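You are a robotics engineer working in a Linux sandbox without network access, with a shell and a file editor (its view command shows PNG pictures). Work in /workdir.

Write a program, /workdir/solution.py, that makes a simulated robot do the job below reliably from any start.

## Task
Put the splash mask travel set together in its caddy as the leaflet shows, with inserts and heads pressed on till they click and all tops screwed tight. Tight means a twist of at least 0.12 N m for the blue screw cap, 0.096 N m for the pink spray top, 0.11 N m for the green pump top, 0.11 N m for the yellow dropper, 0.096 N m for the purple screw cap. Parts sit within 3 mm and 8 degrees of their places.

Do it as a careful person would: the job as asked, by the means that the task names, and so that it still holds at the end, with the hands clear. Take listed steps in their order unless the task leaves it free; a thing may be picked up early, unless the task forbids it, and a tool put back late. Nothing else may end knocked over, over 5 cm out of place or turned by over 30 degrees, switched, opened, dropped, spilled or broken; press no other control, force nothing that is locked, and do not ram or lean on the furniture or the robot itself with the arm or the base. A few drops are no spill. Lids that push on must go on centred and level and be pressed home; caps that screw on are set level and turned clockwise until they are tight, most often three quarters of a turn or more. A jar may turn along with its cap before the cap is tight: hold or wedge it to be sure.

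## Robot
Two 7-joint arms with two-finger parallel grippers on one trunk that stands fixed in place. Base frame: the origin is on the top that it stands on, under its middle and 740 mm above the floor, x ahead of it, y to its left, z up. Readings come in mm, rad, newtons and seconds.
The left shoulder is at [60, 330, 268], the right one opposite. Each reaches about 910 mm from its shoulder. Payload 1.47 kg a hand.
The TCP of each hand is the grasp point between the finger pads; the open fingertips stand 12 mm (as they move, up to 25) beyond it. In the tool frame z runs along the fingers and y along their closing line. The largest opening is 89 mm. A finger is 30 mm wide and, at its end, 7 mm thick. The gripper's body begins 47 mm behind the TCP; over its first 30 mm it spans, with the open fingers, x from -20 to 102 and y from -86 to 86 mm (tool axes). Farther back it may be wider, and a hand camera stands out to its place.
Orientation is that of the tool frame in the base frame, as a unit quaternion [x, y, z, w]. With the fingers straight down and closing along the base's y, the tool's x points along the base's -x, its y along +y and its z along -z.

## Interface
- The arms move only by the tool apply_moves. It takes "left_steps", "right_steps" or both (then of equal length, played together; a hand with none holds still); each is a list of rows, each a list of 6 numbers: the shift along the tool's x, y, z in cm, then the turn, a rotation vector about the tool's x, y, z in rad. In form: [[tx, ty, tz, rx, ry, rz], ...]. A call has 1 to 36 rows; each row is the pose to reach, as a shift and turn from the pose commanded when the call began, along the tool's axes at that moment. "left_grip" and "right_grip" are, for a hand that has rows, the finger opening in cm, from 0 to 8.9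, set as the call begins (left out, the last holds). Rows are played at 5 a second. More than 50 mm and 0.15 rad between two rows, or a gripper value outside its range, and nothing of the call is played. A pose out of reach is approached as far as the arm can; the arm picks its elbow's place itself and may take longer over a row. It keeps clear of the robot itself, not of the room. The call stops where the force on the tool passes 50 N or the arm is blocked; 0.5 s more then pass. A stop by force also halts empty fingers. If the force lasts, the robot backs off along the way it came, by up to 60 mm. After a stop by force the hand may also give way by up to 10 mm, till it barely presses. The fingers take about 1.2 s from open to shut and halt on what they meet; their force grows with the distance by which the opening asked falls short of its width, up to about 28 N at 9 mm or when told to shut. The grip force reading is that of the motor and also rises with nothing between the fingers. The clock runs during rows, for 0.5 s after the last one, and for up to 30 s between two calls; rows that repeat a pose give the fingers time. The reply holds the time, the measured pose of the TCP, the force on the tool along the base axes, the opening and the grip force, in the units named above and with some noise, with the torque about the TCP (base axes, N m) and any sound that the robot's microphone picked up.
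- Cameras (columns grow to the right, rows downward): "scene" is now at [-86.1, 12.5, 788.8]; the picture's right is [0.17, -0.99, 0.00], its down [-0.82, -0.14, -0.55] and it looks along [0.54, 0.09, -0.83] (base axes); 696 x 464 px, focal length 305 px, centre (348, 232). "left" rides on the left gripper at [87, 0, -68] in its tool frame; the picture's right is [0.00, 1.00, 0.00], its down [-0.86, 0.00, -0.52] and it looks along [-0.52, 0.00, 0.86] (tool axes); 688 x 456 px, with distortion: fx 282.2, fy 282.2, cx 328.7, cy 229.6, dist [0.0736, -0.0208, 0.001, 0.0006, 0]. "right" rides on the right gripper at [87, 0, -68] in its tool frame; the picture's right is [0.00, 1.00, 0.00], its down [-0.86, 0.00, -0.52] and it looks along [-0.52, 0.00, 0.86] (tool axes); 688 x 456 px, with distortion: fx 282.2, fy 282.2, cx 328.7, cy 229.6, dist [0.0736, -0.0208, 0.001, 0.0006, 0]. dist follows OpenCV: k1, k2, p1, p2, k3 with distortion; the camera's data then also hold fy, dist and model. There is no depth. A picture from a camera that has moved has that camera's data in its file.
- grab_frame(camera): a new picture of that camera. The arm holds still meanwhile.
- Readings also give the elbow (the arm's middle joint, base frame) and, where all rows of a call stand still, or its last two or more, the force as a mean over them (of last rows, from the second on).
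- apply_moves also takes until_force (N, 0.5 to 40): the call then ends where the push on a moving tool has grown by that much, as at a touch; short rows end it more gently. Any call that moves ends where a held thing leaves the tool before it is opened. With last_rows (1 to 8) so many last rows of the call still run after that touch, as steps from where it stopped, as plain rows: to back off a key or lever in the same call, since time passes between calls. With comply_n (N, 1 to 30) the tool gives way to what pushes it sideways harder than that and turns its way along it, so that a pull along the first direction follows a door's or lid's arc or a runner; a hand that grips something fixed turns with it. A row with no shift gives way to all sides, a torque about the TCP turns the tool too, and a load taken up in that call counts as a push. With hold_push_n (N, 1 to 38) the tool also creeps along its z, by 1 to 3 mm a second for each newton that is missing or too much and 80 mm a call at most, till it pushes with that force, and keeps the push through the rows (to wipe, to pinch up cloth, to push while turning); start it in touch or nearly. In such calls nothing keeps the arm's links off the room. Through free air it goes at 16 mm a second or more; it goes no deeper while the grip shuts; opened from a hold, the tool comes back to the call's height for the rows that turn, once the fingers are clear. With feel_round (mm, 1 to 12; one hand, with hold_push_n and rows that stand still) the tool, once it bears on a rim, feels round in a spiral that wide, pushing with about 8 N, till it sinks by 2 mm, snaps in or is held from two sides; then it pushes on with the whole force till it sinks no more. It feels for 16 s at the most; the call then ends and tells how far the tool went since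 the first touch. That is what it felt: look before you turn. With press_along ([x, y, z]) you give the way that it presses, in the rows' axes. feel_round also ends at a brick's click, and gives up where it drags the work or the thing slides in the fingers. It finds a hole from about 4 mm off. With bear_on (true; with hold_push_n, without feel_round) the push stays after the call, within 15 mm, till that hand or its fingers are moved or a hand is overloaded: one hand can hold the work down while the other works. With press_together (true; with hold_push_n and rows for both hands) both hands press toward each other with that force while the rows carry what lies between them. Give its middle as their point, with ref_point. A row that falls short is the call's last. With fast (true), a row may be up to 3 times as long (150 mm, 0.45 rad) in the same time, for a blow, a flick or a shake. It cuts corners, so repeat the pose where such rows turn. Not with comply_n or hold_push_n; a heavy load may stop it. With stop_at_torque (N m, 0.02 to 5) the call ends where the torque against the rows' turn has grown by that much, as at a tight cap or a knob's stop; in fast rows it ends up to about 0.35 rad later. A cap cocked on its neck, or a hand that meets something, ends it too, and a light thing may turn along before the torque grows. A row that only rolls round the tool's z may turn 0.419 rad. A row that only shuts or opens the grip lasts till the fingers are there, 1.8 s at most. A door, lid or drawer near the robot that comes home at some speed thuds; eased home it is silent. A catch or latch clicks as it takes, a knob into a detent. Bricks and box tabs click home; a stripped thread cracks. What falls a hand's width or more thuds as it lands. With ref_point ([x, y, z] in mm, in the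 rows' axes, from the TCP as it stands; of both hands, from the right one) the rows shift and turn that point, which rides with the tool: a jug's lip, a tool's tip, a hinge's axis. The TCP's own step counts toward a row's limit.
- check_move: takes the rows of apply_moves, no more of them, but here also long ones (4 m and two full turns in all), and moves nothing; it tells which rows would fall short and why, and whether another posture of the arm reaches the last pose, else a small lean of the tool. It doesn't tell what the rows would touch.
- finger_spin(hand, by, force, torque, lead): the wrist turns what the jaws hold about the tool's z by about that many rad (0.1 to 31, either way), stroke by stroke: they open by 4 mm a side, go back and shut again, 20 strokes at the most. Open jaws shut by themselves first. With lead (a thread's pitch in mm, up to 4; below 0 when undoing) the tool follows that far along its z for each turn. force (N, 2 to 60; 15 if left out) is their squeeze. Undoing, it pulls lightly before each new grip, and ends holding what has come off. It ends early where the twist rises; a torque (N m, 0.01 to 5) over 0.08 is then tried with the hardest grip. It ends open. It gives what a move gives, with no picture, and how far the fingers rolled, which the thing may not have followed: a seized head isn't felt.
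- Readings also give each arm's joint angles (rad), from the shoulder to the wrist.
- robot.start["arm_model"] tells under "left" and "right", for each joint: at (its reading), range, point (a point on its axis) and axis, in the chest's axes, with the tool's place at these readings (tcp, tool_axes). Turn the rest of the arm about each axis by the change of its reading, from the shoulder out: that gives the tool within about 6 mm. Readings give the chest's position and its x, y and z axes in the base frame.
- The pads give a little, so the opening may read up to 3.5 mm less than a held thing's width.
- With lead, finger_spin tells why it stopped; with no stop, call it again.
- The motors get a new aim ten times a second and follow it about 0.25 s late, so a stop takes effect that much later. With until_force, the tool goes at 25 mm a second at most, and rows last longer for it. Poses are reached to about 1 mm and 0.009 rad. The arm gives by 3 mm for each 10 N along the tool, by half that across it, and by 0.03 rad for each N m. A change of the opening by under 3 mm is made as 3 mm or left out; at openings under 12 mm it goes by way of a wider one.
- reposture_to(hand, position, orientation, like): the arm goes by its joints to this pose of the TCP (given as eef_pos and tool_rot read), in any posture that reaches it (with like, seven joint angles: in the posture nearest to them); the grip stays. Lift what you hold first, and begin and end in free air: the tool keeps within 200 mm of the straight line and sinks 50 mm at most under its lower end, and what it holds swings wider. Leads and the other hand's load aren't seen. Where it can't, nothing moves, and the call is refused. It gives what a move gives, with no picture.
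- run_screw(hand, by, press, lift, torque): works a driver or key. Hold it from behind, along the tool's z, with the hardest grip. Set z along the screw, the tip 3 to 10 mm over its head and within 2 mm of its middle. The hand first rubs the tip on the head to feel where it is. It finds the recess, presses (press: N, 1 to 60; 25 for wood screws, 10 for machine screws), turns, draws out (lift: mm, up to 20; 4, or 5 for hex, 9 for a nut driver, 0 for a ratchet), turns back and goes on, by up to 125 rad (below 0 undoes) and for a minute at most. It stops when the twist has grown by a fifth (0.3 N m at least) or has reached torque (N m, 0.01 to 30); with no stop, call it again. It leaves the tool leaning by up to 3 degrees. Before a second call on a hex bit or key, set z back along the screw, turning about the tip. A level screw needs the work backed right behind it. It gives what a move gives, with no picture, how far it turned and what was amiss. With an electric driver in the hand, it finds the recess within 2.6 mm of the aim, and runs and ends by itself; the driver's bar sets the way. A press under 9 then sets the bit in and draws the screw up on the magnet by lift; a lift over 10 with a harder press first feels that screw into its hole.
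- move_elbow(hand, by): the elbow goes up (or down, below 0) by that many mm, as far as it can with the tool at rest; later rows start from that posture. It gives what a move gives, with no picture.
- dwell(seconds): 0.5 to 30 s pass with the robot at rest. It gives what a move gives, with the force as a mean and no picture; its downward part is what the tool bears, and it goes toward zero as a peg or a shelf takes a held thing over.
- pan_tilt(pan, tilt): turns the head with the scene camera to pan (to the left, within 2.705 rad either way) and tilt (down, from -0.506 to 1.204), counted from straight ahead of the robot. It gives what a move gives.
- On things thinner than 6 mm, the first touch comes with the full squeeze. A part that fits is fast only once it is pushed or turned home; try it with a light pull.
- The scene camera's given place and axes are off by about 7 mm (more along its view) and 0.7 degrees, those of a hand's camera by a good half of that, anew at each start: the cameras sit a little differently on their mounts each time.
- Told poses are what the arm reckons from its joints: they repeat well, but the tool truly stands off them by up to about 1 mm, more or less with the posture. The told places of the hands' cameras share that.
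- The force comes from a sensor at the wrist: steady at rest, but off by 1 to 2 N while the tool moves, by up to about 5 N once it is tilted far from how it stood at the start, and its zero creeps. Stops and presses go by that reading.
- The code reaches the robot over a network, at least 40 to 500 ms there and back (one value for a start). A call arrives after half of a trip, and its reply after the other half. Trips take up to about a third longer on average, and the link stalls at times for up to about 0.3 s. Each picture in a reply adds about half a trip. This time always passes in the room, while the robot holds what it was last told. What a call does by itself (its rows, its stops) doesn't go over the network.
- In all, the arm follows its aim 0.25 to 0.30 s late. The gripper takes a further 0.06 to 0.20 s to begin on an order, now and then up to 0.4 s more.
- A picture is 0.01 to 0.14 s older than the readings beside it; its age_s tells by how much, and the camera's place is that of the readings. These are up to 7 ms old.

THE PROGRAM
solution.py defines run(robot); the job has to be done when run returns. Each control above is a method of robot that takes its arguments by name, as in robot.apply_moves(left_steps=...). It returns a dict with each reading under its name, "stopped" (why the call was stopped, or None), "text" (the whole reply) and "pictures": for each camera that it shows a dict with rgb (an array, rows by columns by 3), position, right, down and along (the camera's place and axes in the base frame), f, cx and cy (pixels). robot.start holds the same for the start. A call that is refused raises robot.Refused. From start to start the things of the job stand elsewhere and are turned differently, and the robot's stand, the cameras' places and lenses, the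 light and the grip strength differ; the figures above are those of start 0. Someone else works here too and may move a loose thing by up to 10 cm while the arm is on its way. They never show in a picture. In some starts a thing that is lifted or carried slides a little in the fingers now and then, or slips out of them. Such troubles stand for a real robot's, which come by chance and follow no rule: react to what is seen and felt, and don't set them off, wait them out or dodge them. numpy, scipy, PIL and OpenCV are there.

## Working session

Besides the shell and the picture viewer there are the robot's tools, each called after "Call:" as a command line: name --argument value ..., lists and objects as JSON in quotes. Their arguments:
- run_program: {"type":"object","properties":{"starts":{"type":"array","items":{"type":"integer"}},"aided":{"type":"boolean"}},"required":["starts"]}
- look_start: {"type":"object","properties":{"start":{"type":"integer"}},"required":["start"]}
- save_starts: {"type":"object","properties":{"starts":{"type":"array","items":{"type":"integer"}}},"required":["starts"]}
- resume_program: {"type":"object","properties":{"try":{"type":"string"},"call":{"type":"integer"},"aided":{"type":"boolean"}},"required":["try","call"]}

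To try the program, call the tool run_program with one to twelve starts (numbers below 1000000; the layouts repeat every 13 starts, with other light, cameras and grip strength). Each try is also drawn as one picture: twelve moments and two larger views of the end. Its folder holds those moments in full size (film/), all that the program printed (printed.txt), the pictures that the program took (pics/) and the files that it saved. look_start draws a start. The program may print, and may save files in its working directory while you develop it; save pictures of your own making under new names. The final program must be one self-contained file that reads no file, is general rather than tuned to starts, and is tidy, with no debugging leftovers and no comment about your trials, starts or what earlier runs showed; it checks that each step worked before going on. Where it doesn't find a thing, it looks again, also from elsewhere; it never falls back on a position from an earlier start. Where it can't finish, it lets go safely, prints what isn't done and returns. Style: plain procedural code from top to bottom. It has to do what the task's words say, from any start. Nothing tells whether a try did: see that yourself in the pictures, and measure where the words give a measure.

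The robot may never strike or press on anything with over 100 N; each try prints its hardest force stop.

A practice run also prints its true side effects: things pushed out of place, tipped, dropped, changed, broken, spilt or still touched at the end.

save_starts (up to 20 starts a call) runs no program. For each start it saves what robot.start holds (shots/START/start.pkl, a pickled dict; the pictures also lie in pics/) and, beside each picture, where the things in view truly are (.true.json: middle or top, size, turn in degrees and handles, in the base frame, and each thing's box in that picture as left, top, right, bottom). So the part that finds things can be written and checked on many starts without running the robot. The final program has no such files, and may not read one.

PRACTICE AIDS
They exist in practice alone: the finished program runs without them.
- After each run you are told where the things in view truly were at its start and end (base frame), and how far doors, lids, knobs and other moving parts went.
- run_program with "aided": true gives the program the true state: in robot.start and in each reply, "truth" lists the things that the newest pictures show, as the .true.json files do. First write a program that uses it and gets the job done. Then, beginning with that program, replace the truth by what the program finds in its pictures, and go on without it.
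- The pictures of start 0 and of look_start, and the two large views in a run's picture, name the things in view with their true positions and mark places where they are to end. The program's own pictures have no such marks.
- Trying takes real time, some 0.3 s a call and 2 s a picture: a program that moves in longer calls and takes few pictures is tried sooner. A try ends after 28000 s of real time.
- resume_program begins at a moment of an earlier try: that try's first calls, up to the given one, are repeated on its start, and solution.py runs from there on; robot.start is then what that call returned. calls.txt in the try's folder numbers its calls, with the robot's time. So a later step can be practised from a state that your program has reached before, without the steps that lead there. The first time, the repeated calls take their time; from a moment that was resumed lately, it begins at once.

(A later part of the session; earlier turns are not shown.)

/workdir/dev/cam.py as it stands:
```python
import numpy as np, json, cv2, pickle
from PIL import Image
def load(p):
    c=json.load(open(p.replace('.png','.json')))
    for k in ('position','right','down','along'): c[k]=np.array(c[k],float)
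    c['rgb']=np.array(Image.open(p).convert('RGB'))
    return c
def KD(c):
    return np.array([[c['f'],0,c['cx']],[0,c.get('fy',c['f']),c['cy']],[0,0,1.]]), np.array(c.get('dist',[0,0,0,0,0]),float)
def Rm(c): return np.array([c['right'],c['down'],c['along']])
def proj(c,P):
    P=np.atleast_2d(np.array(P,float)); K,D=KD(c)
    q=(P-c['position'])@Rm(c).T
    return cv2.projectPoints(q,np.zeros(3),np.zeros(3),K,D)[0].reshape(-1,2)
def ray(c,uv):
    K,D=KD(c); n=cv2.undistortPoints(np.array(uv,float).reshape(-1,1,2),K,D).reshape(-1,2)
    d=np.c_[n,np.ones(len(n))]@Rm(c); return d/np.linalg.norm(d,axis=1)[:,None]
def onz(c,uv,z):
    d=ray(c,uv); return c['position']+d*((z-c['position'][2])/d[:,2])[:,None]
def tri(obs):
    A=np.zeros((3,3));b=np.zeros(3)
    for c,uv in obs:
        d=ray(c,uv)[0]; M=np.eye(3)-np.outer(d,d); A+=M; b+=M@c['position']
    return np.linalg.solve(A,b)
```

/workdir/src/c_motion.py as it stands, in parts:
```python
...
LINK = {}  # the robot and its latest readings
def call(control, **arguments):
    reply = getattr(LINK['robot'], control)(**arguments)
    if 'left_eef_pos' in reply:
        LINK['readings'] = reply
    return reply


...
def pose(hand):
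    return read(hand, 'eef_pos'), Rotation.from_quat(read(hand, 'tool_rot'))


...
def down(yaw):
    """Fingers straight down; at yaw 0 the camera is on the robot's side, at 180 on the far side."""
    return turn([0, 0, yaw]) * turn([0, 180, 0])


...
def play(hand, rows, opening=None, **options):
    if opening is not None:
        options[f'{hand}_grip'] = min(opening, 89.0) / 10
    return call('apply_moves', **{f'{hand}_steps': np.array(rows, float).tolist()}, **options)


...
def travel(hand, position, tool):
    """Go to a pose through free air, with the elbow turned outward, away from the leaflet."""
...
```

```bash
cd /workdir && cat src/c_motion.py src/d_job.py src/z_dev.py
```

```text
# ---------------------------------------------------------------- moving the arms

SIDE = {'left': 1, 'right': -1}
SHOULDER_X, SHOULDER_Y, CAMERA_AHEAD = 60.0, 330.0, 87.0
STILL = [0.0] * 6
LINK = {}  # the robot and its latest readings


def call(control, **arguments):
    reply = getattr(LINK['robot'], control)(**arguments)
    if 'left_eef_pos' in reply:
        LINK['readings'] = reply
    return reply


def read(hand, what):
    return np.array(LINK['readings'][f'{hand}_{what}'], float)


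def pose(hand):
    return read(hand, 'eef_pos'), Rotation.from_quat(read(hand, 'tool_rot'))


def look(hand):
    picture = call('grab_frame', camera=hand)['pictures'][hand]
    return make_view(picture, hand, *pose(hand), float(read(hand, 'opening')))


def down(yaw):
    """Fingers straight down; at yaw 0 the camera is on the robot's side, at 180 on the far side."""
    return turn([0, 0, yaw]) * turn([0, 180, 0])


def yaw_of(attitude):
    x, y, _ = attitude.apply([1, 0, 0])
    return np.degrees(np.arctan2(y, x))


def wrap(angle, period=360):
    return (angle + period / 2) % period - period / 2


def bearing(hand, position):
    """The inward turn of the arm about its shoulder, in rad."""
    return np.arctan2(SHOULDER_Y - SIDE[hand] * position[1], position[0] - SHOULDER_X)


def wrist_angle(hand, position, tool):
    return wrap(bearing(hand, position) + SIDE[hand] * np.radians(yaw_of(tool)), 2 * np.pi)


def play(hand, rows, opening=None, **options):
    if opening is not None:
        options[f'{hand}_grip'] = min(opening, 89.0) / 10
    return call('apply_moves', **{f'{hand}_steps': np.array(rows, float).tolist()}, **options)


def set_opening(hand, opening):
    play(hand, [STILL], opening)


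def move(hand, position, tool=None, step=40.0, **options):
    """Go to a pose on a straight line."""
    here, now = pose(hand)
    shift = now.inv().apply(np.asarray(position, float) - here)
    twist = np.zeros(3) if tool is None else (now.inv() * tool).as_rotvec()
    count = int(np.clip(np.ceil(max(np.linalg.norm(shift) / step, np.linalg.norm(twist) / 0.13)), 1, 36))
    return play(hand, np.outer(np.arange(1, count + 1) / count, np.r_[shift / 10, twist]), **options)


def rise(hand, height):
    here, _ = pose(hand)
    if here[2] < height - 3:
        move(hand, [here[0], here[1], height])


def travel(hand, position, tool):
    """Go to a pose through free air, with the elbow turned outward, away from the leaflet."""
    rise(hand, min(position[2], 240.0))
    like = [0.9, -0.2, bearing(hand, position) - 0.9, 2.1, 0.0, 1.2, wrist_angle(hand, position, tool)]
    try:
        call('reposture_to', hand=hand, position=[float(value) for value in position],
             orientation=tool.as_quat().tolist(), like=[float(value) for value in like])
    except LINK['robot'].Refused:
        move(hand, position, tool)


def park(hand):
    spot = np.array([400.0, SIDE[hand] * 400.0, 280.0])
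    if np.linalg.norm(pose(hand)[0] - spot) > 10:
        travel(hand, spot, down(180))


def unload(hand):
    """Take back the give of the arm, so that it does not spring forward once the fingers open."""
    push = read(hand, 'force')[2]
    if push > 3:
        play(hand, [[0, 0, -0.06 * push, 0, 0, 0]])
# ---------------------------------------------------------------- what is where

CADDY = {}     # per hand: the caddy's (x, y, yaw) as that arm reckons it
WHERE = {}     # per part: its place and attitude as last known
FIXTURES = []  # points on the upper edges of the caddy and the rack
FOUND = 0.33   # the least score at which a part counts as seen


def survey(reach):
    """Pictures of the whole work area from both hands, that far ahead of the robot."""
    views = []
    for hand in SIDE:
        for y in (110.0, 270.0, 400.0):
            travel(hand, [reach, SIDE[hand] * y, 280.0], down(180))
            views.append(look(hand))
        park(hand)
    return views


def calibrate(hand, caddy, views):
    """Circle the caddy with one hand, to learn its camera's mount and the caddy's exact place."""
    views = [view for view in views if view['hand'] == hand and steep(view, np.r_[caddy[:2], CADDY_TOP])]
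    for height in (180.0, 210.0):
        for yaw, back in ((180, 20), (270, 70), (90, 0), (SIDE[hand] * 10, 45)):
            tool = down(yaw)
            travel(hand, np.r_[caddy[:2], height] - tool.apply([back, 0, 0]), tool)
            views.append(look(hand))
        MOUNT[hand] = np.zeros(8)
        CADDY[hand], agreement = fit_caddy(views, caddy, True)
        if agreement > 0.75:
            measure_white(views, CADDY[hand])
            break
    park(hand)
    return agreement > 0.75


def find_everything():
    """Find the caddy and the parts. Tells whether the caddy was found."""
    views = []
    for hand in SIDE:
        set_opening(hand, 89)
        park(hand)
    for reach in (440.0, 540.0, 360.0):
        views += survey(reach)
        caddy, score = find_caddy(views)
        if score > 0.55 and all(calibrate(hand, caddy, views) for hand in SIDE):
            break
    else:
        return False
    caddy = CADDY['left']
    FIXTURES.append(on_caddy(caddy, rounded_box(*CADDY_HALF, CADDY_CORNER)[0], CADDY_TOP))
    for view in views:
        view['maps'].clear()
    for name, part in PARTS.items():
        score, place, attitude = search(views, part, caddy)
        if score > FOUND:
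            WHERE[name] = place, attitude
            if part['rest'] > MAT_TOP:
                FIXTURES.append(on_caddy([*place[:2], caddy[2]], rounded_box(31, 31, 3)[0], RACK_TOP))
    return True


def nearer_hand(place):
    return 'left' if place[1] > CADDY['left'][1] else 'right'


def take_over(hand):
    park('right' if hand == 'left' else 'left')


def look_again(name):
    """Search for a part that is not where it was: round that place first, then everywhere."""
    part = PARTS[name]
    if name in WHERE:
        place, _ = WHERE.pop(name)
        hand, views = nearer_hand(place), []
        take_over(hand)
        for shift in ((-90, -70), (-90, 70), (-10, 70), (-10, -70)):
            travel(hand, np.r_[np.maximum(place[:2] + shift, [300, -np.inf]), 230.0], down(180))
            views.append(look(hand))
        score, place, attitude = search(views, part, CADDY[hand])
        if score > FOUND:
            WHERE[name] = place, attitude
            return
    for hand in SIDE:
        park(hand)
    score, place, attitude = search(survey(400.0) + survey(520.0), part, CADDY['left'])
    if score > FOUND:
        WHERE[name] = place, attitude


def obstacles(name):
    """Surface points of everything but that part."""
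    pieces = [place + attitude.apply(piece) for other, (place, attitude) in WHERE.items() if other != name
              for piece in PARTS[other]['body'] + PARTS[other]['other']]
    return np.vstack(pieces + FIXTURES)


def clearance(points, tips, tool, opening):
    """The sideways room round the gripper, coming down until its fingertips are at tips."""
    x, y, z = tool.inv().apply(points - tips).T
    gap = opening / 2
    # Boxes, each reaching upward: lowest height above the fingertips, least x, most x, most |y|.
    boxes = ((-1, -15, 15, gap + 10), (34, -17, 17, gap + 20), (44, -19, 19, gap + 34),
             (66, -38, 38, 62), (66, 0, 102, 45))
    return min(np.hypot(np.maximum(np.maximum(back - x, x - front), 0),
                        np.maximum(np.abs(y) - side, 0))[-z > low].min(initial=99.0)
               for low, back, front, side in boxes)


# ---------------------------------------------------------------- picking a part up

def tcp_over(part):
    """How far the TCP is above the origin of a part that it holds."""
    return np.array([0.0, 0.0, part['grip'] + fingertip(part['width'])])


def goal_of(hand, part):
    return on_caddy(CADDY[hand], complex(*part['spot']), float(part['seat']))


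def choose_yaws(hand, name):
    """The hand's yaw for taking the part and for fitting it: with room to spare, and little turning."""
    part, (place, attitude) = PARTS[name], WHERE[name]
    goal, points = goal_of(hand, part), obstacles(name)
    if part['turns']:
        grips = np.arange(0, 360, 90 if part['turns'] == 4 else 180)
        pairs = [(yaw_of(attitude) + grip, CADDY[hand][2] + grip + spin)
                 for grip in grips for spin in np.arange(0, 360, 360 // part['turns'])]
    else:
        pairs = [(take, fit) for take in range(0, 360, 30) for fit in range(0, 360, 90)]

    def worth(origin, yaw, opening):
        room = clearance(points, origin + [0, 0, part['grip']], down(yaw), opening)
        return min(room, 10) - abs(wrap(yaw - 180)) / 200 - 99 * (abs(wrist_angle(hand, origin, down(yaw))) > 2.8)

    keep = 0.06 if part['turns'] == 4 else 0.0
    return max(pairs, key=lambda pair: worth(place, pair[0], part['width'] + 14)
               + worth(goal, pair[1], part['width'] + 8) - keep * abs(wrap(pair[0] - pair[1])))


def sight(view, name, span):
    """Whether the part shows in that view, within span of its last known place; notes where."""
    part, (place, attitude) = PARTS[name], WHERE[name]
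    attitudes = [attitude] + (upright_attitudes(part) if part['turns'] else [])
    score, place, attitude = best_match([view], part, place, attitudes, span)
    if score > FOUND:
        WHERE[name] = place, attitude
    return score > FOUND


def measure(views, name):
    part = PARTS[name]
    lean = 3.0 if name == 'spatula' else 0.0
    WHERE[name] = refine(views, part, *WHERE[name], [5, 5, 0, lean, lean, 10 if part['turns'] else 0])


def grasp_point(name):
    """Where the origin is to be taken as lying: a leaning part is set upright about its slot."""
    place, attitude = WHERE[name]
    return np.r_[(place + attitude.apply([0, 0, 10]))[:2], place[2]]


def safe_height(name=None):
    """A TCP height at which the hand, with that part in it, clears everything."""
    below = tcp_over(PARTS[name])[2] + PARTS[name]['hang'] if name else 25.0
    return obstacles(name)[:, 2].max() + 18 + below


def holding(hand, part):
    return abs(read(hand, 'opening') - part['width']) < 3


def pick(hand, name):
    """Look at the part, take it and lift it. Gives the yaw for fitting it, or None."""
    part = PARTS[name]
    tool = down(choose_yaws(hand, name)[0])
    travel(hand, np.r_[WHERE[name][0][:2], safe_height()] - tool.apply([CAMERA_AHEAD, 0, 0]), tool)
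    if read(hand, 'opening') < part['width'] + 30:
        set_opening(hand, part['width'] + 36)
    views = [look(hand)]
    if not sight(views[0], name, 18):
        look_again(name)
        return None
    measure(views, name)
    take, fit = choose_yaws(hand, name)
    tool, before = down(take), WHERE[name][0]
    above = np.r_[grasp_point(name)[:2], safe_height()]
    if (tool.inv() * pose(hand)[1]).magnitude() > 0.3:
        travel(hand, above, tool)
    else:
        move(hand, above, tool)
    top = part['rest'] + max(piece[:, 2].max() for piece in part['body'] + part['other'])
    move(hand, [above[0], above[1], top + 8 + 25], tool, opening=part['width'] + 14)
    views.append(look(hand))
    if not sight(views[1], name, 6) or np.linalg.norm(WHERE[name][0] - before) > 4:
        return None
    WHERE[name] = before, WHERE[name][1]
    measure(views, name)
    fit += wrap(yaw_of(WHERE[name][1]) - take, 90) * 0
    if part['turns']:
        tool = down(take + wrap(yaw_of(WHERE[name][1]) - take, 90))
    target = grasp_point(name) + tcp_over(part)
    move(hand, np.r_[target[:2], top + 3 + 25], tool)
    for height in (4.0, 0.0):
        reply = move(hand, target + [0, 0, height], tool, step=10, until_force=8)
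        if reply['stopped'] and pose(hand)[0][2] > target[2] + 2:
            return None
    set_opening(hand, 0)
    if not holding(hand, part):
        set_opening(hand, part['width'] + 14)
        return None
    LINK['off'] = pose(hand)[0] - target
    rise(hand, safe_height(name))
    return fit


# ---------------------------------------------------------------- fitting a part

def lower(hand, part, goal, tool, rest):
    """Bring the part down over its goal until it bears, expected with its origin at height rest."""
    over = goal + tcp_over(part) - [0, 0, goal[2]]
    entry = part['mouth'] + part['hang']
    move(hand, over + [0, 0, entry + 16], tool)
    for height in [entry + 9, entry + 4] + ([part['mouth'] + 9, part['mouth'] + 4] if part['hang'] > 20 else []):
        move(hand, over + [0, 0, height], tool, step=10, until_force=8)
    for _ in range(3):
        move(hand, over + [0, 0, rest - 3], tool, step=4, until_force=7)
        short = pose(hand)[0][2] - over[2] - rest
        if short < 2:
            break
    if short > 2:
        play(hand, [STILL] * 5, hold_push_n=14, feel_round=3)
        unload(hand)
        short = pose(hand)[0][2] - over[2] - rest
    return short


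def press_home(hand):
    for push in (15, 22, 29, 36):
        if 'snap' in play(hand, [STILL] * 5, hold_push_n=push)['text']:
            return True
    return False


def screw_tight(hand, part, goal, tool):
    """Turn the top clockwise, stroke by stroke, until it holds well over the twist asked for."""
    turned, stroke, near, preload = 0.0, 0.0, False, 1.5
    idle = read(hand, 'torque')[2]
    while turned < 17 and holding(hand, part):
        if stroke > 5.1:
            height = pose(hand)[0][2]
            set_opening(hand, part['width'] + 8)
            play(hand, [[0, 0, 0, 0, 0, -stroke * (i + 1) / 14] for i in range(14)])
            move(hand, [goal[0], goal[1], height], tool)
            set_opening(hand, 0)
            stroke = 0.0
        before = pose(hand)[1]
        if near:
            reply = play(hand, [[0, 0, 0.002, 0, 0, 0.05]] * 2)
        else:
            count = int(min(13, np.ceil((5.2 - stroke) / 0.2), max(1, (8.7 - turned) // 0.2) if turned < 8.5 else 13))
            angles = np.arange(1, count + 1) * (0.2 if turned < 8.5 else 0.1)
            rows = [[0, 0, (preload + angle * 2.7 / 6.28) / 10, 0, 0, angle] for angle in angles]
            reply, preload = play(hand, rows, stop_at_torque=0.08), 0.0
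        done = (before.inv() * pose(hand)[1]).as_rotvec()[2]
        turned, stroke = turned + done, stroke + done
        twist = read(hand, 'torque')[2] - idle
        if near and twist > 1.45 * part['tight']:
            return turned > 5
        near = 5 if reply['stopped'] and not near else (near if twist > 0.05 else max(near - 1, 0))
    return False


def fit_part(hand, name, yaw):
    """Carry the held part to its place, fit it and let go. Tells whether it is fitted."""
    part = PARTS[name]
    goal = goal_of(hand, part)
    if part['how'] == 'screw':
        yaw = 180 + SIDE[hand] * np.degrees(SIDE[hand] * 2.6 - bearing(hand, goal))
    tool = down(yaw)
    travel(hand, np.r_[goal[:2], safe_height(name)], tool)
    if not holding(hand, part):
        return False
    look(hand)
    rest = part['seat'] + {'stand': 0, 'press': 6 if name == 'pink hood' else 2, 'screw': 4}[part['how']]
    short = lower(hand, part, goal, tool, rest)
    if part['how'] == 'stand':
        fitted = short < 7
    elif part['how'] == 'press':
        fitted = press_home(hand)
    else:
        fitted = screw_tight(hand, part, goal, tool)
    unload(hand)
    set_opening(hand, part['width'] + 8)
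    rise(hand, safe_height())
    if fitted:
        WHERE[name] = goal, turn([0, 0, CADDY[hand][2]])
    return fitted


def do_part(name):
    for _ in range(6):
        if name not in WHERE:
            look_again(name)
        if name not in WHERE:
            return False
        hand = nearer_hand(WHERE[name][0])
        take_over(hand)
        yaw = pick(hand, name)
        if yaw is not None and fit_part(hand, name, yaw):
            return True
    return False


def run(robot):
    LINK.update(robot=robot, readings=robot.start)
    to_do = list(PARTS)
    if find_everything():
        while to_do and do_part(to_do[0]):
            to_do.pop(0)
    for hand in SIDE:
        park(hand)
    print('Not done: ' + ', '.join(to_do) if to_do else 'The travel set is put together.')
# ================================================================ development only
import time as _time, traceback as _tb
np.set_printoptions(precision=2, suppress=True, linewidth=200)
_L = open('log.txt', 'w'); _S = dict(n=0, T={}, held=None, off=None, hand=None, ev=[])
_NAMES = {'green bottle':'green travel bottle','pink bottle':'pink travel bottle','blue bottle':'blue travel bottle','purple bottle':'purple travel bottle','yellow bottle':'yellow travel bottle',
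 'yellow wiper':'yellow dropper wiper','blue reducer':'blue flow reducer','pink hood':'pink spray hood','spatula':'cream spatula','funnel':'small funnel'}
def _log(*a): print(*a, file=_L, flush=True)
def _ev(*a): _log('EV', *a)
def _see(r):
    last = LINK['readings']
    for t in r.get('truth', []):
        n = t['name']; c = np.array(t['centre']); o = _S['T'].get(n)
        if n == _S['held']:
            h = _S['hand']; R = Rotation.from_quat(last[h+'_tool_rot']); off = R.inv().apply(c-np.array(last[h+'_eef_pos']))
            if _S['off'] is None: _log('   held', n, off, 'tilt', t['tilt'], 'yaw', t['yaw'])
            if _S['off'] is not None and (np.linalg.norm(off-_S['off'][0]) > 1.9 or abs(t['tilt']-_S['off'][1]) > 2):
                _ev('SLID', _S['n'], last['time'], n, _S['off'], '->', off, 'tilt', t['tilt'], 'at', c, 'op', last[h+'_opening']); _S['off'] = None
            if _S['off'] is None: _S['off'] = (off, t['tilt'])
        elif o is not None and (np.linalg.norm(c-o['centre']) > 2.5 or abs(t['tilt']-o['tilt']) > 3):
            _ev('MOVED', _S['n'], last['time'], n, o['centre'], '->', c, 'yaw', t['yaw'], 'tilt', t['tilt'], 'L', last['left_eef_pos'], 'R', last['right_eef_pos'])
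        _S['T'][n] = t
_call = call
def call(control, **a):
    try: r = _call(control, **a)
    except Exception as e: _ev('REFUSED', control, a, e); raise
    _S['n'] += 1
    if 'left_eef_pos' in r:
        h = a.get('hand') or ('left' if 'left_steps' in a else 'right')
        opt = {k: v for k, v in a.items() if k not in ('left_steps', 'right_steps', 'hand', 'like', 'orientation', 'position')}
        ex = [l[:70] for l in r['text'].split('\n') if not l.startswith(('time','left_','right_','chest','head','truth')) and 'joints allow' not in l and 'stops so far' not in l]
        R = Rotation.from_quat(r[h+'_tool_rot'])
        _log(_S['n'], r['time'], control[:4], h[0], r[h+'_eef_pos'], 'yaw%.1f' % (yaw_of(R)-180), 'F', r[h+'_force'], 'Tz', r[h+'_torque'][2], 'op', r[h+'_opening'], 'j1 %.2f' % r[h+'_joint angles'][0], opt or '', ex or '')
        if control == 'reposture_to': _log('      J', h, r[h+'_joint angles'])
        if a.get(h+'_grip') == 0 and _S.get('cur'): _S.update(held=_NAMES.get(_S['cur'], _S['cur']), hand=h)
    else: _log(_S['n'], 'PIC', a)
    _see(r)
    if 'left_eef_pos' in r and a.get(h+'_grip', 0) > 0: _S.update(held=None, off=None)
    return r
def _wrap(fn, show):
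    f = globals()[fn]
    def g(*a, **k):
        t = _time.process_time(); r = f(*a, **k); _log('  >', fn, show(a, r), 'cpu%.1f' % (_time.process_time()-t)); return r
    globals()[fn] = g
def _tr(): 
    t = _S['T'].get(_NAMES.get(_S.get('cur'), _S.get('cur'))); return (t['centre'], t['yaw'], t['tilt']) if t else ''
_rv = lambda R: None if R is None else R.as_rotvec(degrees=True)
_wrap('find_caddy', lambda a, r: r)
_wrap('fit_caddy', lambda a, r: (r, MOUNT[a[0][0]['hand']]))
_wrap('search', lambda a, r: (a[1]['colour'], a[1]['width'], round(r[0], 2), r[1], _rv(r[2])))
_wrap('refine', lambda a, r: (r[0], _rv(r[1]), 'true', _tr()))
_wrap('choose_yaws', lambda a, r: np.array(r))
_wrap('lower', lambda a, r: round(r, 1))
_wrap('pick', lambda a, r: (a[1], r))
_wrap('fit_part', lambda a, r: (a[1], r))
_bm = best_match
def best_match(views, *a):
    r = _bm(views, *a)
    if len(views) == 1: _log('  > match', round(r[0], 2), r[1], _rv(r[2]))
    return r
_dp = do_part
def do_part(name):
    _S['cur'] = name; _log('=====', name); return _dp(name)
_run = run
def run(robot):
    LINK['readings'] = robot.start; _see(robot.start)
    try: _run(robot)
    except Exception: _log(_tb.format_exc()); print(_tb.format_exc()[-600:])
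```

```bash
cd /workdir; ls dev runs; nproc; free -g
```

```text
dev:
a.png
a0.png
a1.png
b.png
ba.py
base.py
c1.py
cal.pkl
cam.py
e1.py
e2.py
e3.py
e4.py
e5.py
e6.py
e7.py
mont.py
ortho.py
scenes0.png
scenes12.png
scenes4.png
scenes8.png
t1.py
t2.py
t3.py
t4.py
t5.py
t6.py
v1.py
x.npy

runs:
002_start1
003_start0
004_start0
005_start0
006_start0
007_start0
008_start0
009_start0
010_start1
010_start2
010_start3
010_start4
010_start5
010_start7
011_start1
011_start2
011_start4
2
               total        used        free      shared  buff/cache   available
Mem:               3           0           3           0           0           3
Swap:              0           0           0
```

View /workdir/runs/011_start4/film.png

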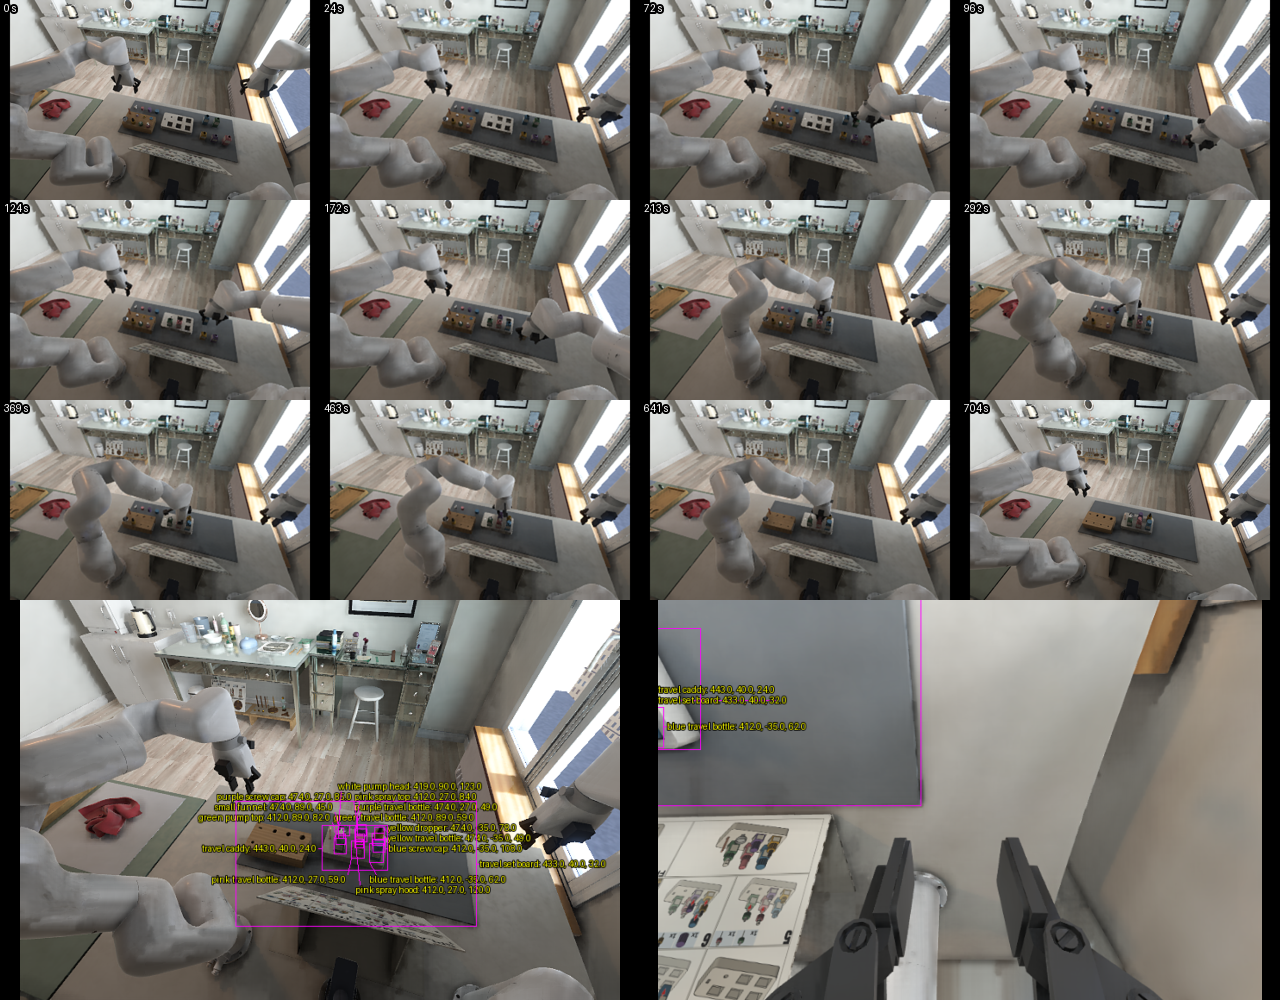

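```bash
cd /workdir && grep -n "=====" runs/011_start4/log.txt | head -30; awk '/===== purple ball/,/===== yellow wiper/' runs/011_start4/log.txt | cut -c1-200; cat dev/t1.py dev/t6.py
```

```text
79:===== green bottle
111:===== pink bottle
144:===== blue bottle
176:===== purple bottle
209:===== yellow bottle
242:===== purple ball insert
279:===== yellow wiper
316:===== blue reducer
352:===== green pump top
401:===== pink spray top
454:===== purple screw cap
517:===== yellow dropper
566:===== blue screw cap
613:===== white pump head
646:===== pink hood
681:===== spatula
730:===== funnel
===== purple ball insert
137 193.7 appl r [474.2, -36.5, 240.3] yaw-179.4 F [0.0, -0.2, -0.4] Tz 0.0 op 42.0 j1 0.58  
138 196.2 repo r [401.0, -399.6, 279.8] yaw-179.9 F [0.1, -0.2, 0.2] Tz 0.01 op 42.0 j1 0.68  
      J right [0.675, -0.613, -0.695, 2.302, -0.386, 1.347, 0.164]
  > choose_yaws [210 180] cpu0.0
139 198.0 repo l [331.0, 283.2, 166.6] yaw-150.0 F [0.7, -0.3, 0.5] Tz 0.01 op 88.7 j1 0.72  
      J left [0.717, -0.717, -0.525, 2.761, -0.391, 1.061, 1.028]
140 PIC {'camera': 'left'}
  > match 0.78 [407.  326.5  64. ] [0. 0. 0.]
  > refine (array([406.41, 326.57,  64.  ]), array([0., 0., 0.]), 'true', ([405.0, 326.0, 67.0], 90.0, 0)) cpu0.0
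  > choose_yaws [210 180] cpu0.0
141 199.6 appl l [407.9, 326.4, 167.3] yaw-150.1 F [0.5, 0.0, 0.0] Tz 0.01 op 88.7 j1 0.78  
142 200.9 appl l [405.1, 326.9, 110.4] yaw-149.9 F [0.4, -0.4, 0.6] Tz 0.0 op 32.5 j1 0.80 {'left_grip': 3.2} 
143 PIC {'camera': 'left'}
  > match 0.61 [404.91 325.07  64.  ] [0. 0. 0.]
  > refine (array([406.36, 326.57,  64.  ]), array([0., 0., 0.]), 'true', ([405.0, 326.0, 67.0], 90.0, 0)) cpu0.0
144 201.9 appl l [407.1, 325.8, 107.4] yaw-150.0 F [0.7, 0.0, 0.5] Tz 0.0 op 32.5 j1 0.81  
145 203.0 appl l [405.5, 327.1, 93.7] yaw-150.0 F [0.5, -0.3, 0.1] Tz 0.01 op 32.5 j1 0.82 {'until_force': 8} 
146 203.9 appl l [407.4, 326.4, 90.5] yaw-150.0 F [0.5, 0.0, 0.5] Tz 0.01 op 32.5 j1 0.82 {'until_force': 8} 
147 205.3 appl l [407.3, 326.4, 90.4] yaw-150.0 F [0.6, 0.0, 0.5] Tz 0.01 op 18.4 j1 0.82 {'left_grip': 0.0} 
   held purple ball insert [-1.51 -0.31 22.39] tilt 6 yaw 88.0
148 206.5 appl l [407.1, 326.7, 176.7] yaw-149.9 F [0.8, 0.6, 0.4] Tz 0.0 op 18.4 j1 0.77  
  > pick ('purple ball insert', np.float64(180.0)) cpu0.2
149 208.3 repo l [474.9, 25.9, 176.2] yaw-180.0 F [0.3, 0.0, 0.5] Tz 0.01 op 18.4 j1 0.64  
      J left [0.637, 0.197, -0.007, 1.951, 0.003, 0.993, 0.63]
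150 PIC {'camera': 'left'}
151 209.4 appl l [476.4, 29.2, 133.3] yaw-180.0 F [0.7, -0.2, 0.7] Tz 0.01 op 18.4 j1 0.63  
152 210.4 appl l [475.2, 26.7, 125.0] yaw-180.0 F [0.7, 0.1, 0.5] Tz 0.01 op 18.4 j1 0.64 {'until_force': 8} 
153 211.2 appl l [475.9, 28.6, 120.5] yaw-180.0 F [1.1, 0.1, 0.4] Tz 0.01 op 18.4 j1 0.63 {'until_force': 8} 
154 212.7 appl l [475.7, 26.5, 109.1] yaw-180.1 F [0.7, 0.2, 2.9] Tz 0.02 op 18.4 j1 0.63 {'until_force': 7} 
  > lower -1.5 cpu0.0
155 214.3 appl l [477.4, 25.2, 107.0] yaw-180.0 F [-3.6, 3.6, 15.6] Tz 0.02 op 18.0 j1 0.63 {'hold_push_n': 15} ['heard: snap']
EV SLID 155 214.3 purple ball insert (array([-1.51, -0.31, 22.39]), 6) -> [-2.4   0.16 22.  ] tilt 2 at [475.  25.  85.] op 18.0
156 215.1 appl l [475.6, 26.1, 107.6] yaw-180.1 F [1.1, -0.7, 0.0] Tz 0.02 op 18.0 j1 0.63  
157 216.2 appl l [475.6, 26.5, 107.7] yaw-180.1 F [1.1, 0.1, 0.6] Tz 0.01 op 26.0 j1 0.63 {'left_grip': 2.6} 
158 217.2 appl l [475.8, 26.6, 167.6] yaw-180.1 F [1.1, 0.2, 0.2] Tz 0.0 op 26.0 j1 0.63  
  > fit_part ('purple ball insert', True) cpu0.0
===== yellow wiper
import sys,glob,pickle,time
exec(open('/workdir/src/a_head.py').read()); exec(open('/workdir/src/b_vision.py').read())
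from cam import load
DEV={}
np.set_printoptions(precision=2,suppress=True,linewidth=170)
def loadview(f,opening=88.8):
    c=load(f); h='left' if 'left' in f.split('/')[-1] else 'right'; A=np.array([c['right'],c['down'],c['along']])
    M=np.array([[0,1,0],[-.8572,0,-.515],[-.515,0,.8572]]); tool=Rotation.from_matrix(A.T@M)
    return make_view(c,h,c['position']-tool.apply([87,0,-68]),tool,opening)
def files(run,h): return sorted(glob.glob(f'/workdir/runs/{run}/pics/*_{h}.png'))
def draw(v,part,place,att,sc=3,pad=25):
    P,N=silhouette(v,part,place,att); uv=project(v,P); lo=np.maximum(uv.min(0)-pad,0).astype(int); hi=(uv.max(0)+pad).astype(int)
    im=v['rgb'].copy(); im[finger_mask(v)]*=[1,.6,.6]
    im=cv2.resize(im[lo[1]:hi[1],lo[0]:hi[0]].astype(np.uint8),None,fx=sc,fy=sc,interpolation=cv2.INTER_CUBIC)
    for p in (uv-lo+.5)*sc-.5: cv2.circle(im,tuple(np.round(p).astype(int).tolist()),1,(255,0,0),-1)
    return im
def sheet(ims,out='/tmp/m.png',W=1500):
    x=y=h=0; C=np.zeros((3000,W,3),np.uint8)
    for i in ims:
        i=i[:,:W]
        if x+i.shape[1]>W: x=0;y+=h;h=0
        C[y:y+i.shape[0],x:x+i.shape[1]]=i; x+=i.shape[1]; h=max(h,i.shape[0])
    cv2.imwrite(out,C[:y+h,:,::-1])
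TRUE={'green bottle':(503,-220),'pink bottle':(383,-280),'blue bottle':(503,-150),'purple bottle':(383,-210),'yellow bottle':(383,-140),'purple ball insert':(405,326),'yellow wiper':(405,274),'blue reducer':(405,222),
'green pump top':(341,274),'pink spray top':(341,222),'purple screw cap':(508,270),'yellow dropper':(341,326),'blue screw cap':(508,210),'white pump head':(508,390),'pink hood':(508,330),'spatula':(407,382),'funnel':(341,382)}
if __name__=='__main__':
    cal={}
    for s in (1,2,3,4,5,7):
        dy=-100 if s in (1,7) else 0
        for h in MOUNT: MOUNT[h]=np.zeros(8); WHITE[h]=np.ones(3)
        V={h:[loadview(f) for f in files(f'010_start{s}',h)[1:6]] for h in MOUNT}
        t=time.time(); c,sc=find_caddy([V['left'][0],V['right'][0]]); print(s,c,sc,time.time()-t)
        for h in MOUNT:
            t=time.time(); cc,q=fit_caddy(V[h],c,True); measure_white(V[h],cc); print('  ',cc-[443,40+dy,0],q,MOUNT[h],WHITE[h],time.time()-t)
            cal[s,h]=(cc,MOUNT[h],WHITE[h])
    pickle.dump(cal,open('/workdir/dev/cal.pkl','wb'))
from t1 import *
import re
def runinfo(run):
    L=open(f'/workdir/runs/{run}/log.txt').read().split('\n'); F=sorted(glob.glob(f'/workdir/runs/{run}/pics/*.png')); F=[f for f in F if '000_' not in f]
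    pics=[];cur=None;op={'l':88.8,'r':88.8};cal={};k=0
    for l in L:
        if l.startswith('====='): cur=l[6:]
        m=re.match(r'\d+ [\d.]+ \w+ (\w) .* op ([\d.]+)',l)
        if m: op[m[1]]=float(m[2])
        m=re.match(r"(\d+) PIC .*'(left|right)'",l)
        if m: pics.append(dict(n=int(m[1]),h=m[2],op=op[m[2][0]],name=cur,f=F[k])); k+=1
    for h in MOUNT:
        MOUNT[h]=np.zeros(8); V=[loadview(p['f']) for p in pics if p['name'] is None and p['h']==h]
        c0=[443,-60 if int(run.split('start')[1])%13 in (1,7,9) else 40,0]
        V=[v for v in V if steep(v,np.r_[c0[:2],40])]
        cal[h],_=fit_caddy(V,np.array(c0,float),True); measure_white(V,cal[h])
    return pics,cal
if __name__=='__main__':
  for run in sys.argv[1:]:
    pics,cal=runinfo(run); print(run,cal); ims=[]
    for p in pics:
        if p['name'] and abs(p['op']-PARTS[p['name']]['width'])<2:
            v=loadview(p['f'],p['op']); part=PARTS[p['name']]; h=p['h']
            c,q=fit_caddy([v],cal[h],False)
            tcp_over=part['grip']+fingertip(part['width']); place=v['tcp']+v['tool'].apply([0,0,tcp_over])
            att=v['tool']*turn([0,180,0])*turn([0,0,180])
            a,t=refine([v],part,place,att,[3,3,0,0,0,5 if part['turns'] else 0],v['tool'])
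            a2,t2=refine([v],part,place,att,[3,3,5,0,0,0],v['tool'])
            ims.append(draw(v,part,a,t,sc=2,pad=8))
            B=part['colour']+' bottle'; s=''
            if B in PARTS and part['how']!='stand':
                b0=on_caddy(cal[h],complex(*part['spot']),16.); b,ba=refine([v],PARTS[B],b0,turn([0,0,0]),[2,2,0,0,0,3]); s=(b-b0)[:2]
            print('%-18s'%p['name'],'caddy',c-cal[h],'%.2f'%q,'inhand',v['tool'].inv().apply(a-place)[:2],'free z',v['tool'].inv().apply(a2-place),'bottle',s)
    sheet(ims)
```

```bash
cd /workdir && sed -n 138,160p runs/011_start4/calls.txt | cut -c1-330; ls runs/011_start4; python3 - <<'E'
import pickle,pprint
s=pickle.load(open('shots/4/start.pkl','rb'))
print(s.keys()); pprint.pprint(s['arm_model'],width=200,compact=True)
E
```

```text
138 196.2 s reposture_to
139 198.0 s reposture_to
140 198.1 s grab_frame
141 199.6 s apply_moves
142 200.9 s apply_moves
143 200.9 s grab_frame
144 201.9 s apply_moves
145 203.0 s apply_moves
146 203.9 s apply_moves
147 205.3 s apply_moves
148 206.5 s apply_moves
149 208.3 s reposture_to
150 208.3 s grab_frame
151 209.4 s apply_moves
152 210.4 s apply_moves
153 211.2 s apply_moves
154 212.7 s apply_moves
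155 214.3 s apply_moves
156 215.1 s apply_moves
157 216.2 s apply_moves
158 217.2 s apply_moves
159 219.3 s reposture_to
160 220.5 s apply_moves
calls.txt
film
film.png
log.txt
pics
printed.txt
solution.py
dict_keys(['stopped', 'text', 'time', 'left_eef_pos', 'left_tool_rot', 'left_force', 'left_torque', 'left_opening', 'left_grip_force', 'left_joint angles', 'left_elbow', 'right_eef_pos', 'right_tool_rot', 'right_force', 'right_torque', 'right_opening', 'right_grip_force', 'right_joint angles', 'right_elbow', 'chest position', 'chest axes', 'head pan, tilt', 'pictures', 'arm_model'])
{'left': {'at': [0.94894, -0.6744, -0.73234, 2.20994, -0.43249, 1.47672, -2.76355],
          'axis': [[0.0, 0.0, -1.0], [0.8128, 0.5825, 0.0], [0.3637, -0.5075, -0.7811], [0.3002, 0.8577, -0.4175], [-0.9247, 0.369, 0.0932], [0.3706, 0.9288, -0.0003], [-0.0007, 0.0006, 1.0]],
          'point': [[60.0, 330.0, 0.0], [60.0, 330.0, 0.0], [-46.6, 478.7, 228.9], [-0.3, 474.4, 253.3], [334.6, 375.7, 291.4], [334.6, 375.7, 291.4], [405.2, 347.5, 194.5]],
          'range': [[-3.05433, 3.05433], [-2.02458, 2.05949], [-3.05433, 3.05433], [-0.05236, 3.15905], [-3.05433, 3.05433], [-1.65806, 3.10669], [-3.05433, 3.05433]],
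          'slides': [False, False, False, False, False, False, False],
          'tcp': [405.3, 347.4, 44.7],
          'tool_axes': [[-1.0, 0.0016, -0.0007], [0.0016, 1.0, -0.0006], [0.0007, -0.0006, -1.0]]},
 'right': {'at': [1.83277, -0.63984, -1.42209, 1.72002, -0.63251, 1.53851, -2.67105],
           'axis': [[0.0, 0.0, 1.0], [-0.9659, -0.259, 0.0], [0.1546, -0.5767, 0.8022], [-0.3485, 0.7279, 0.5905], [0.8912, 0.4525, -0.0318], [-0.4527, 0.8917, -0.0005], [0.0007, -0.0002, -1.0]],
           'point': [[60.0, -330.0, 0.0], [60.0, -330.0, 0.0], [105.3, -499.0, 235.1], [153.8, -479.5, 239.7], [481.6, -364.5, 291.3], [481.6, -364.5, 291.3], [549.4, -330.1, 194.4]],
           'range': [[-3.05433, 3.05433], [-2.02458, 2.05949], [-3.05433, 3.05433], [-0.05236, 3.15905], [-3.05433, 3.05433], [-1.65806, 3.10669], [-3.05433, 3.05433]],
           'slides': [False, False, False, False, False, False, False],
           'tcp': [549.5, -330.1, 44.6],
           'tool_axes': [[-1.0, 0.0007, -0.0007], [0.0007, 1.0, -0.0002], [0.0007, -0.0002, -1.0]]}}
```

```bash
cd /workdir && cat > /tmp/exp.py <<'E'

def run(robot):
    LINK.update(robot=robot, readings=robot.start)
    L=open('log.txt','w'); np.set_printoptions(precision=2,suppress=True)
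    h='left'
    for base,yaw in (([475,27,200.],180),([405,326,220.],210),([412,-35,220.],250)):
        tool=down(yaw); travel(h,base,tool); cmd=np.array(base,float)
        def rep(s):
            p,R=pose(h); print(LINK['readings']['time'],s,'cmd',cmd,'err',p-cmd,'rot',(R*tool.inv()).as_rotvec(degrees=True),file=L,flush=True)
        def go(d,n=1,still=0,**o):
            nonlocal cmd
            cmd=cmd+d; r=np.r_[tool.inv().apply(d)/10,0,0,0]
            play(h,[r*(i+1)/n for i in range(n)]+[r]*still,**o); rep(f'{d} n{n} s{still} {o}')
        rep('travel'); call('dwell',seconds=1.0); rep('dwell')
        go([0,0,-40]); call('dwell',seconds=1.0); rep('dwell')
        go([0,0,-8],until_force=8); go([0,0,-5],until_force=8); go([0,0,-5],2,2); go([0,0,0],1,3)
        go([1,0,0]); go([1,0,0]); go([-1,0,0]); go([-1,0,0]); go([0,1,0]); go([0,1,0]); go([0,-2,0]); go([0,0,0])
        go([0,0,-3]); go([0,0,-3]); go([0,0,-3]); go([0,0,-12],6,until_force=8); go([0,0,3]); go([0,0,-3]); go([0,0,30]); go([0,0,-20],10); go([.5,0,-3]);go([.5,0,-3]);go([0,.5,-3])
    print(LINK['readings']['text'][:1500],file=L)
E
cat src/a_head.py src/b_vision.py src/c_motion.py /tmp/exp.py > solution.py
```

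```text
(no output)
```

Call:
run_program --starts '[4]' --aided true

```text
start 4: the program ran to its end; ended at 96 s after 83 calls; force stops 0; side effects: none; picture: runs/012_start4/film.png
truly, at the start (base frame, mm): blue travel bottle middle [503.0, -150.0, 54.0], turned 90.0 degrees; pink travel bottle middle [383.0, -280.0, 51.0], turned 90.0 degrees; green travel bottle middle [503.0, -220.0, 51.0], turned 90.0 degrees; yellow travel bottle middle [383.0, -140.0, 41.0], turned 90.0 degrees; purple travel bottle middle [383.0, -210.0, 41.0], turned 90.0 degrees; small funnel middle [341.0, 382.0, 69.0], turned 90.0 degrees; cream spatula middle [407.0, 382.0, 84.0], turned 90.0 degrees; blue flow reducer middle [405.0, 222.0, 64.0], turned 90.0 degrees; yellow dropper wiper middle [405.0, 274.0, 64.0], turned 90.0 degrees; purple ball insert middle [405.0, 326.0, 67.0], turned 90.0 degrees; blue screw cap middle [508.0, 210.0, 22.0], turned 90.0 degrees; pink spray top middle [341.0, 222.0, 60.0], turned 90.0 degrees; green pump top middle [341.0, 274.0, 58.0], turned 90.0 degrees; yellow dropper middle [341.0, 326.0, 73.0], turned 90.0 degrees; purple screw cap middle [508.0, 270.0, 25.0], turned 90.0 degrees; pink spray hood middle [508.0, 330.0, 21.0], turned 90.0 degrees
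truly, at the end (base frame, mm): blue travel bottle middle [503.0, -150.0, 54.0], turned 90.0 degrees; pink travel bottle middle [383.0, -280.0, 51.0], turned 90.0 degrees; green travel bottle middle [503.0, -220.0, 51.0], turned 90.0 degrees; yellow travel bottle middle [383.0, -140.0, 41.0], turned 90.0 degrees; purple travel bottle middle [383.0, -210.0, 41.0], turned 90.0 degrees; small funnel middle [341.0, 382.0, 69.0], turned 90.0 degrees; cream spatula middle [407.0, 382.0, 84.0], turned 90.0 degrees; blue flow reducer middle [405.0, 222.0, 64.0], turned 90.0 degrees; yellow dropper wiper middle [405.0, 274.0, 64.0], turned 90.0 degrees; purple ball insert middle [405.0, 326.0, 67.0], turned 90.0 degrees; blue screw cap middle [508.0, 210.0, 22.0], turned 90.0 degrees; pink spray top middle [341.0, 222.0, 60.0], turned 90.0 degrees; green pump top middle [341.0, 274.0, 58.0], turned 90.0 degrees; yellow dropper middle [341.0, 326.0, 73.0], turned 90.0 degrees; purple screw cap middle [508.0, 270.0, 25.0], turned 90.0 degrees; pink spray hood middle [508.0, 330.0, 21.0], turned 90.0 degrees
```

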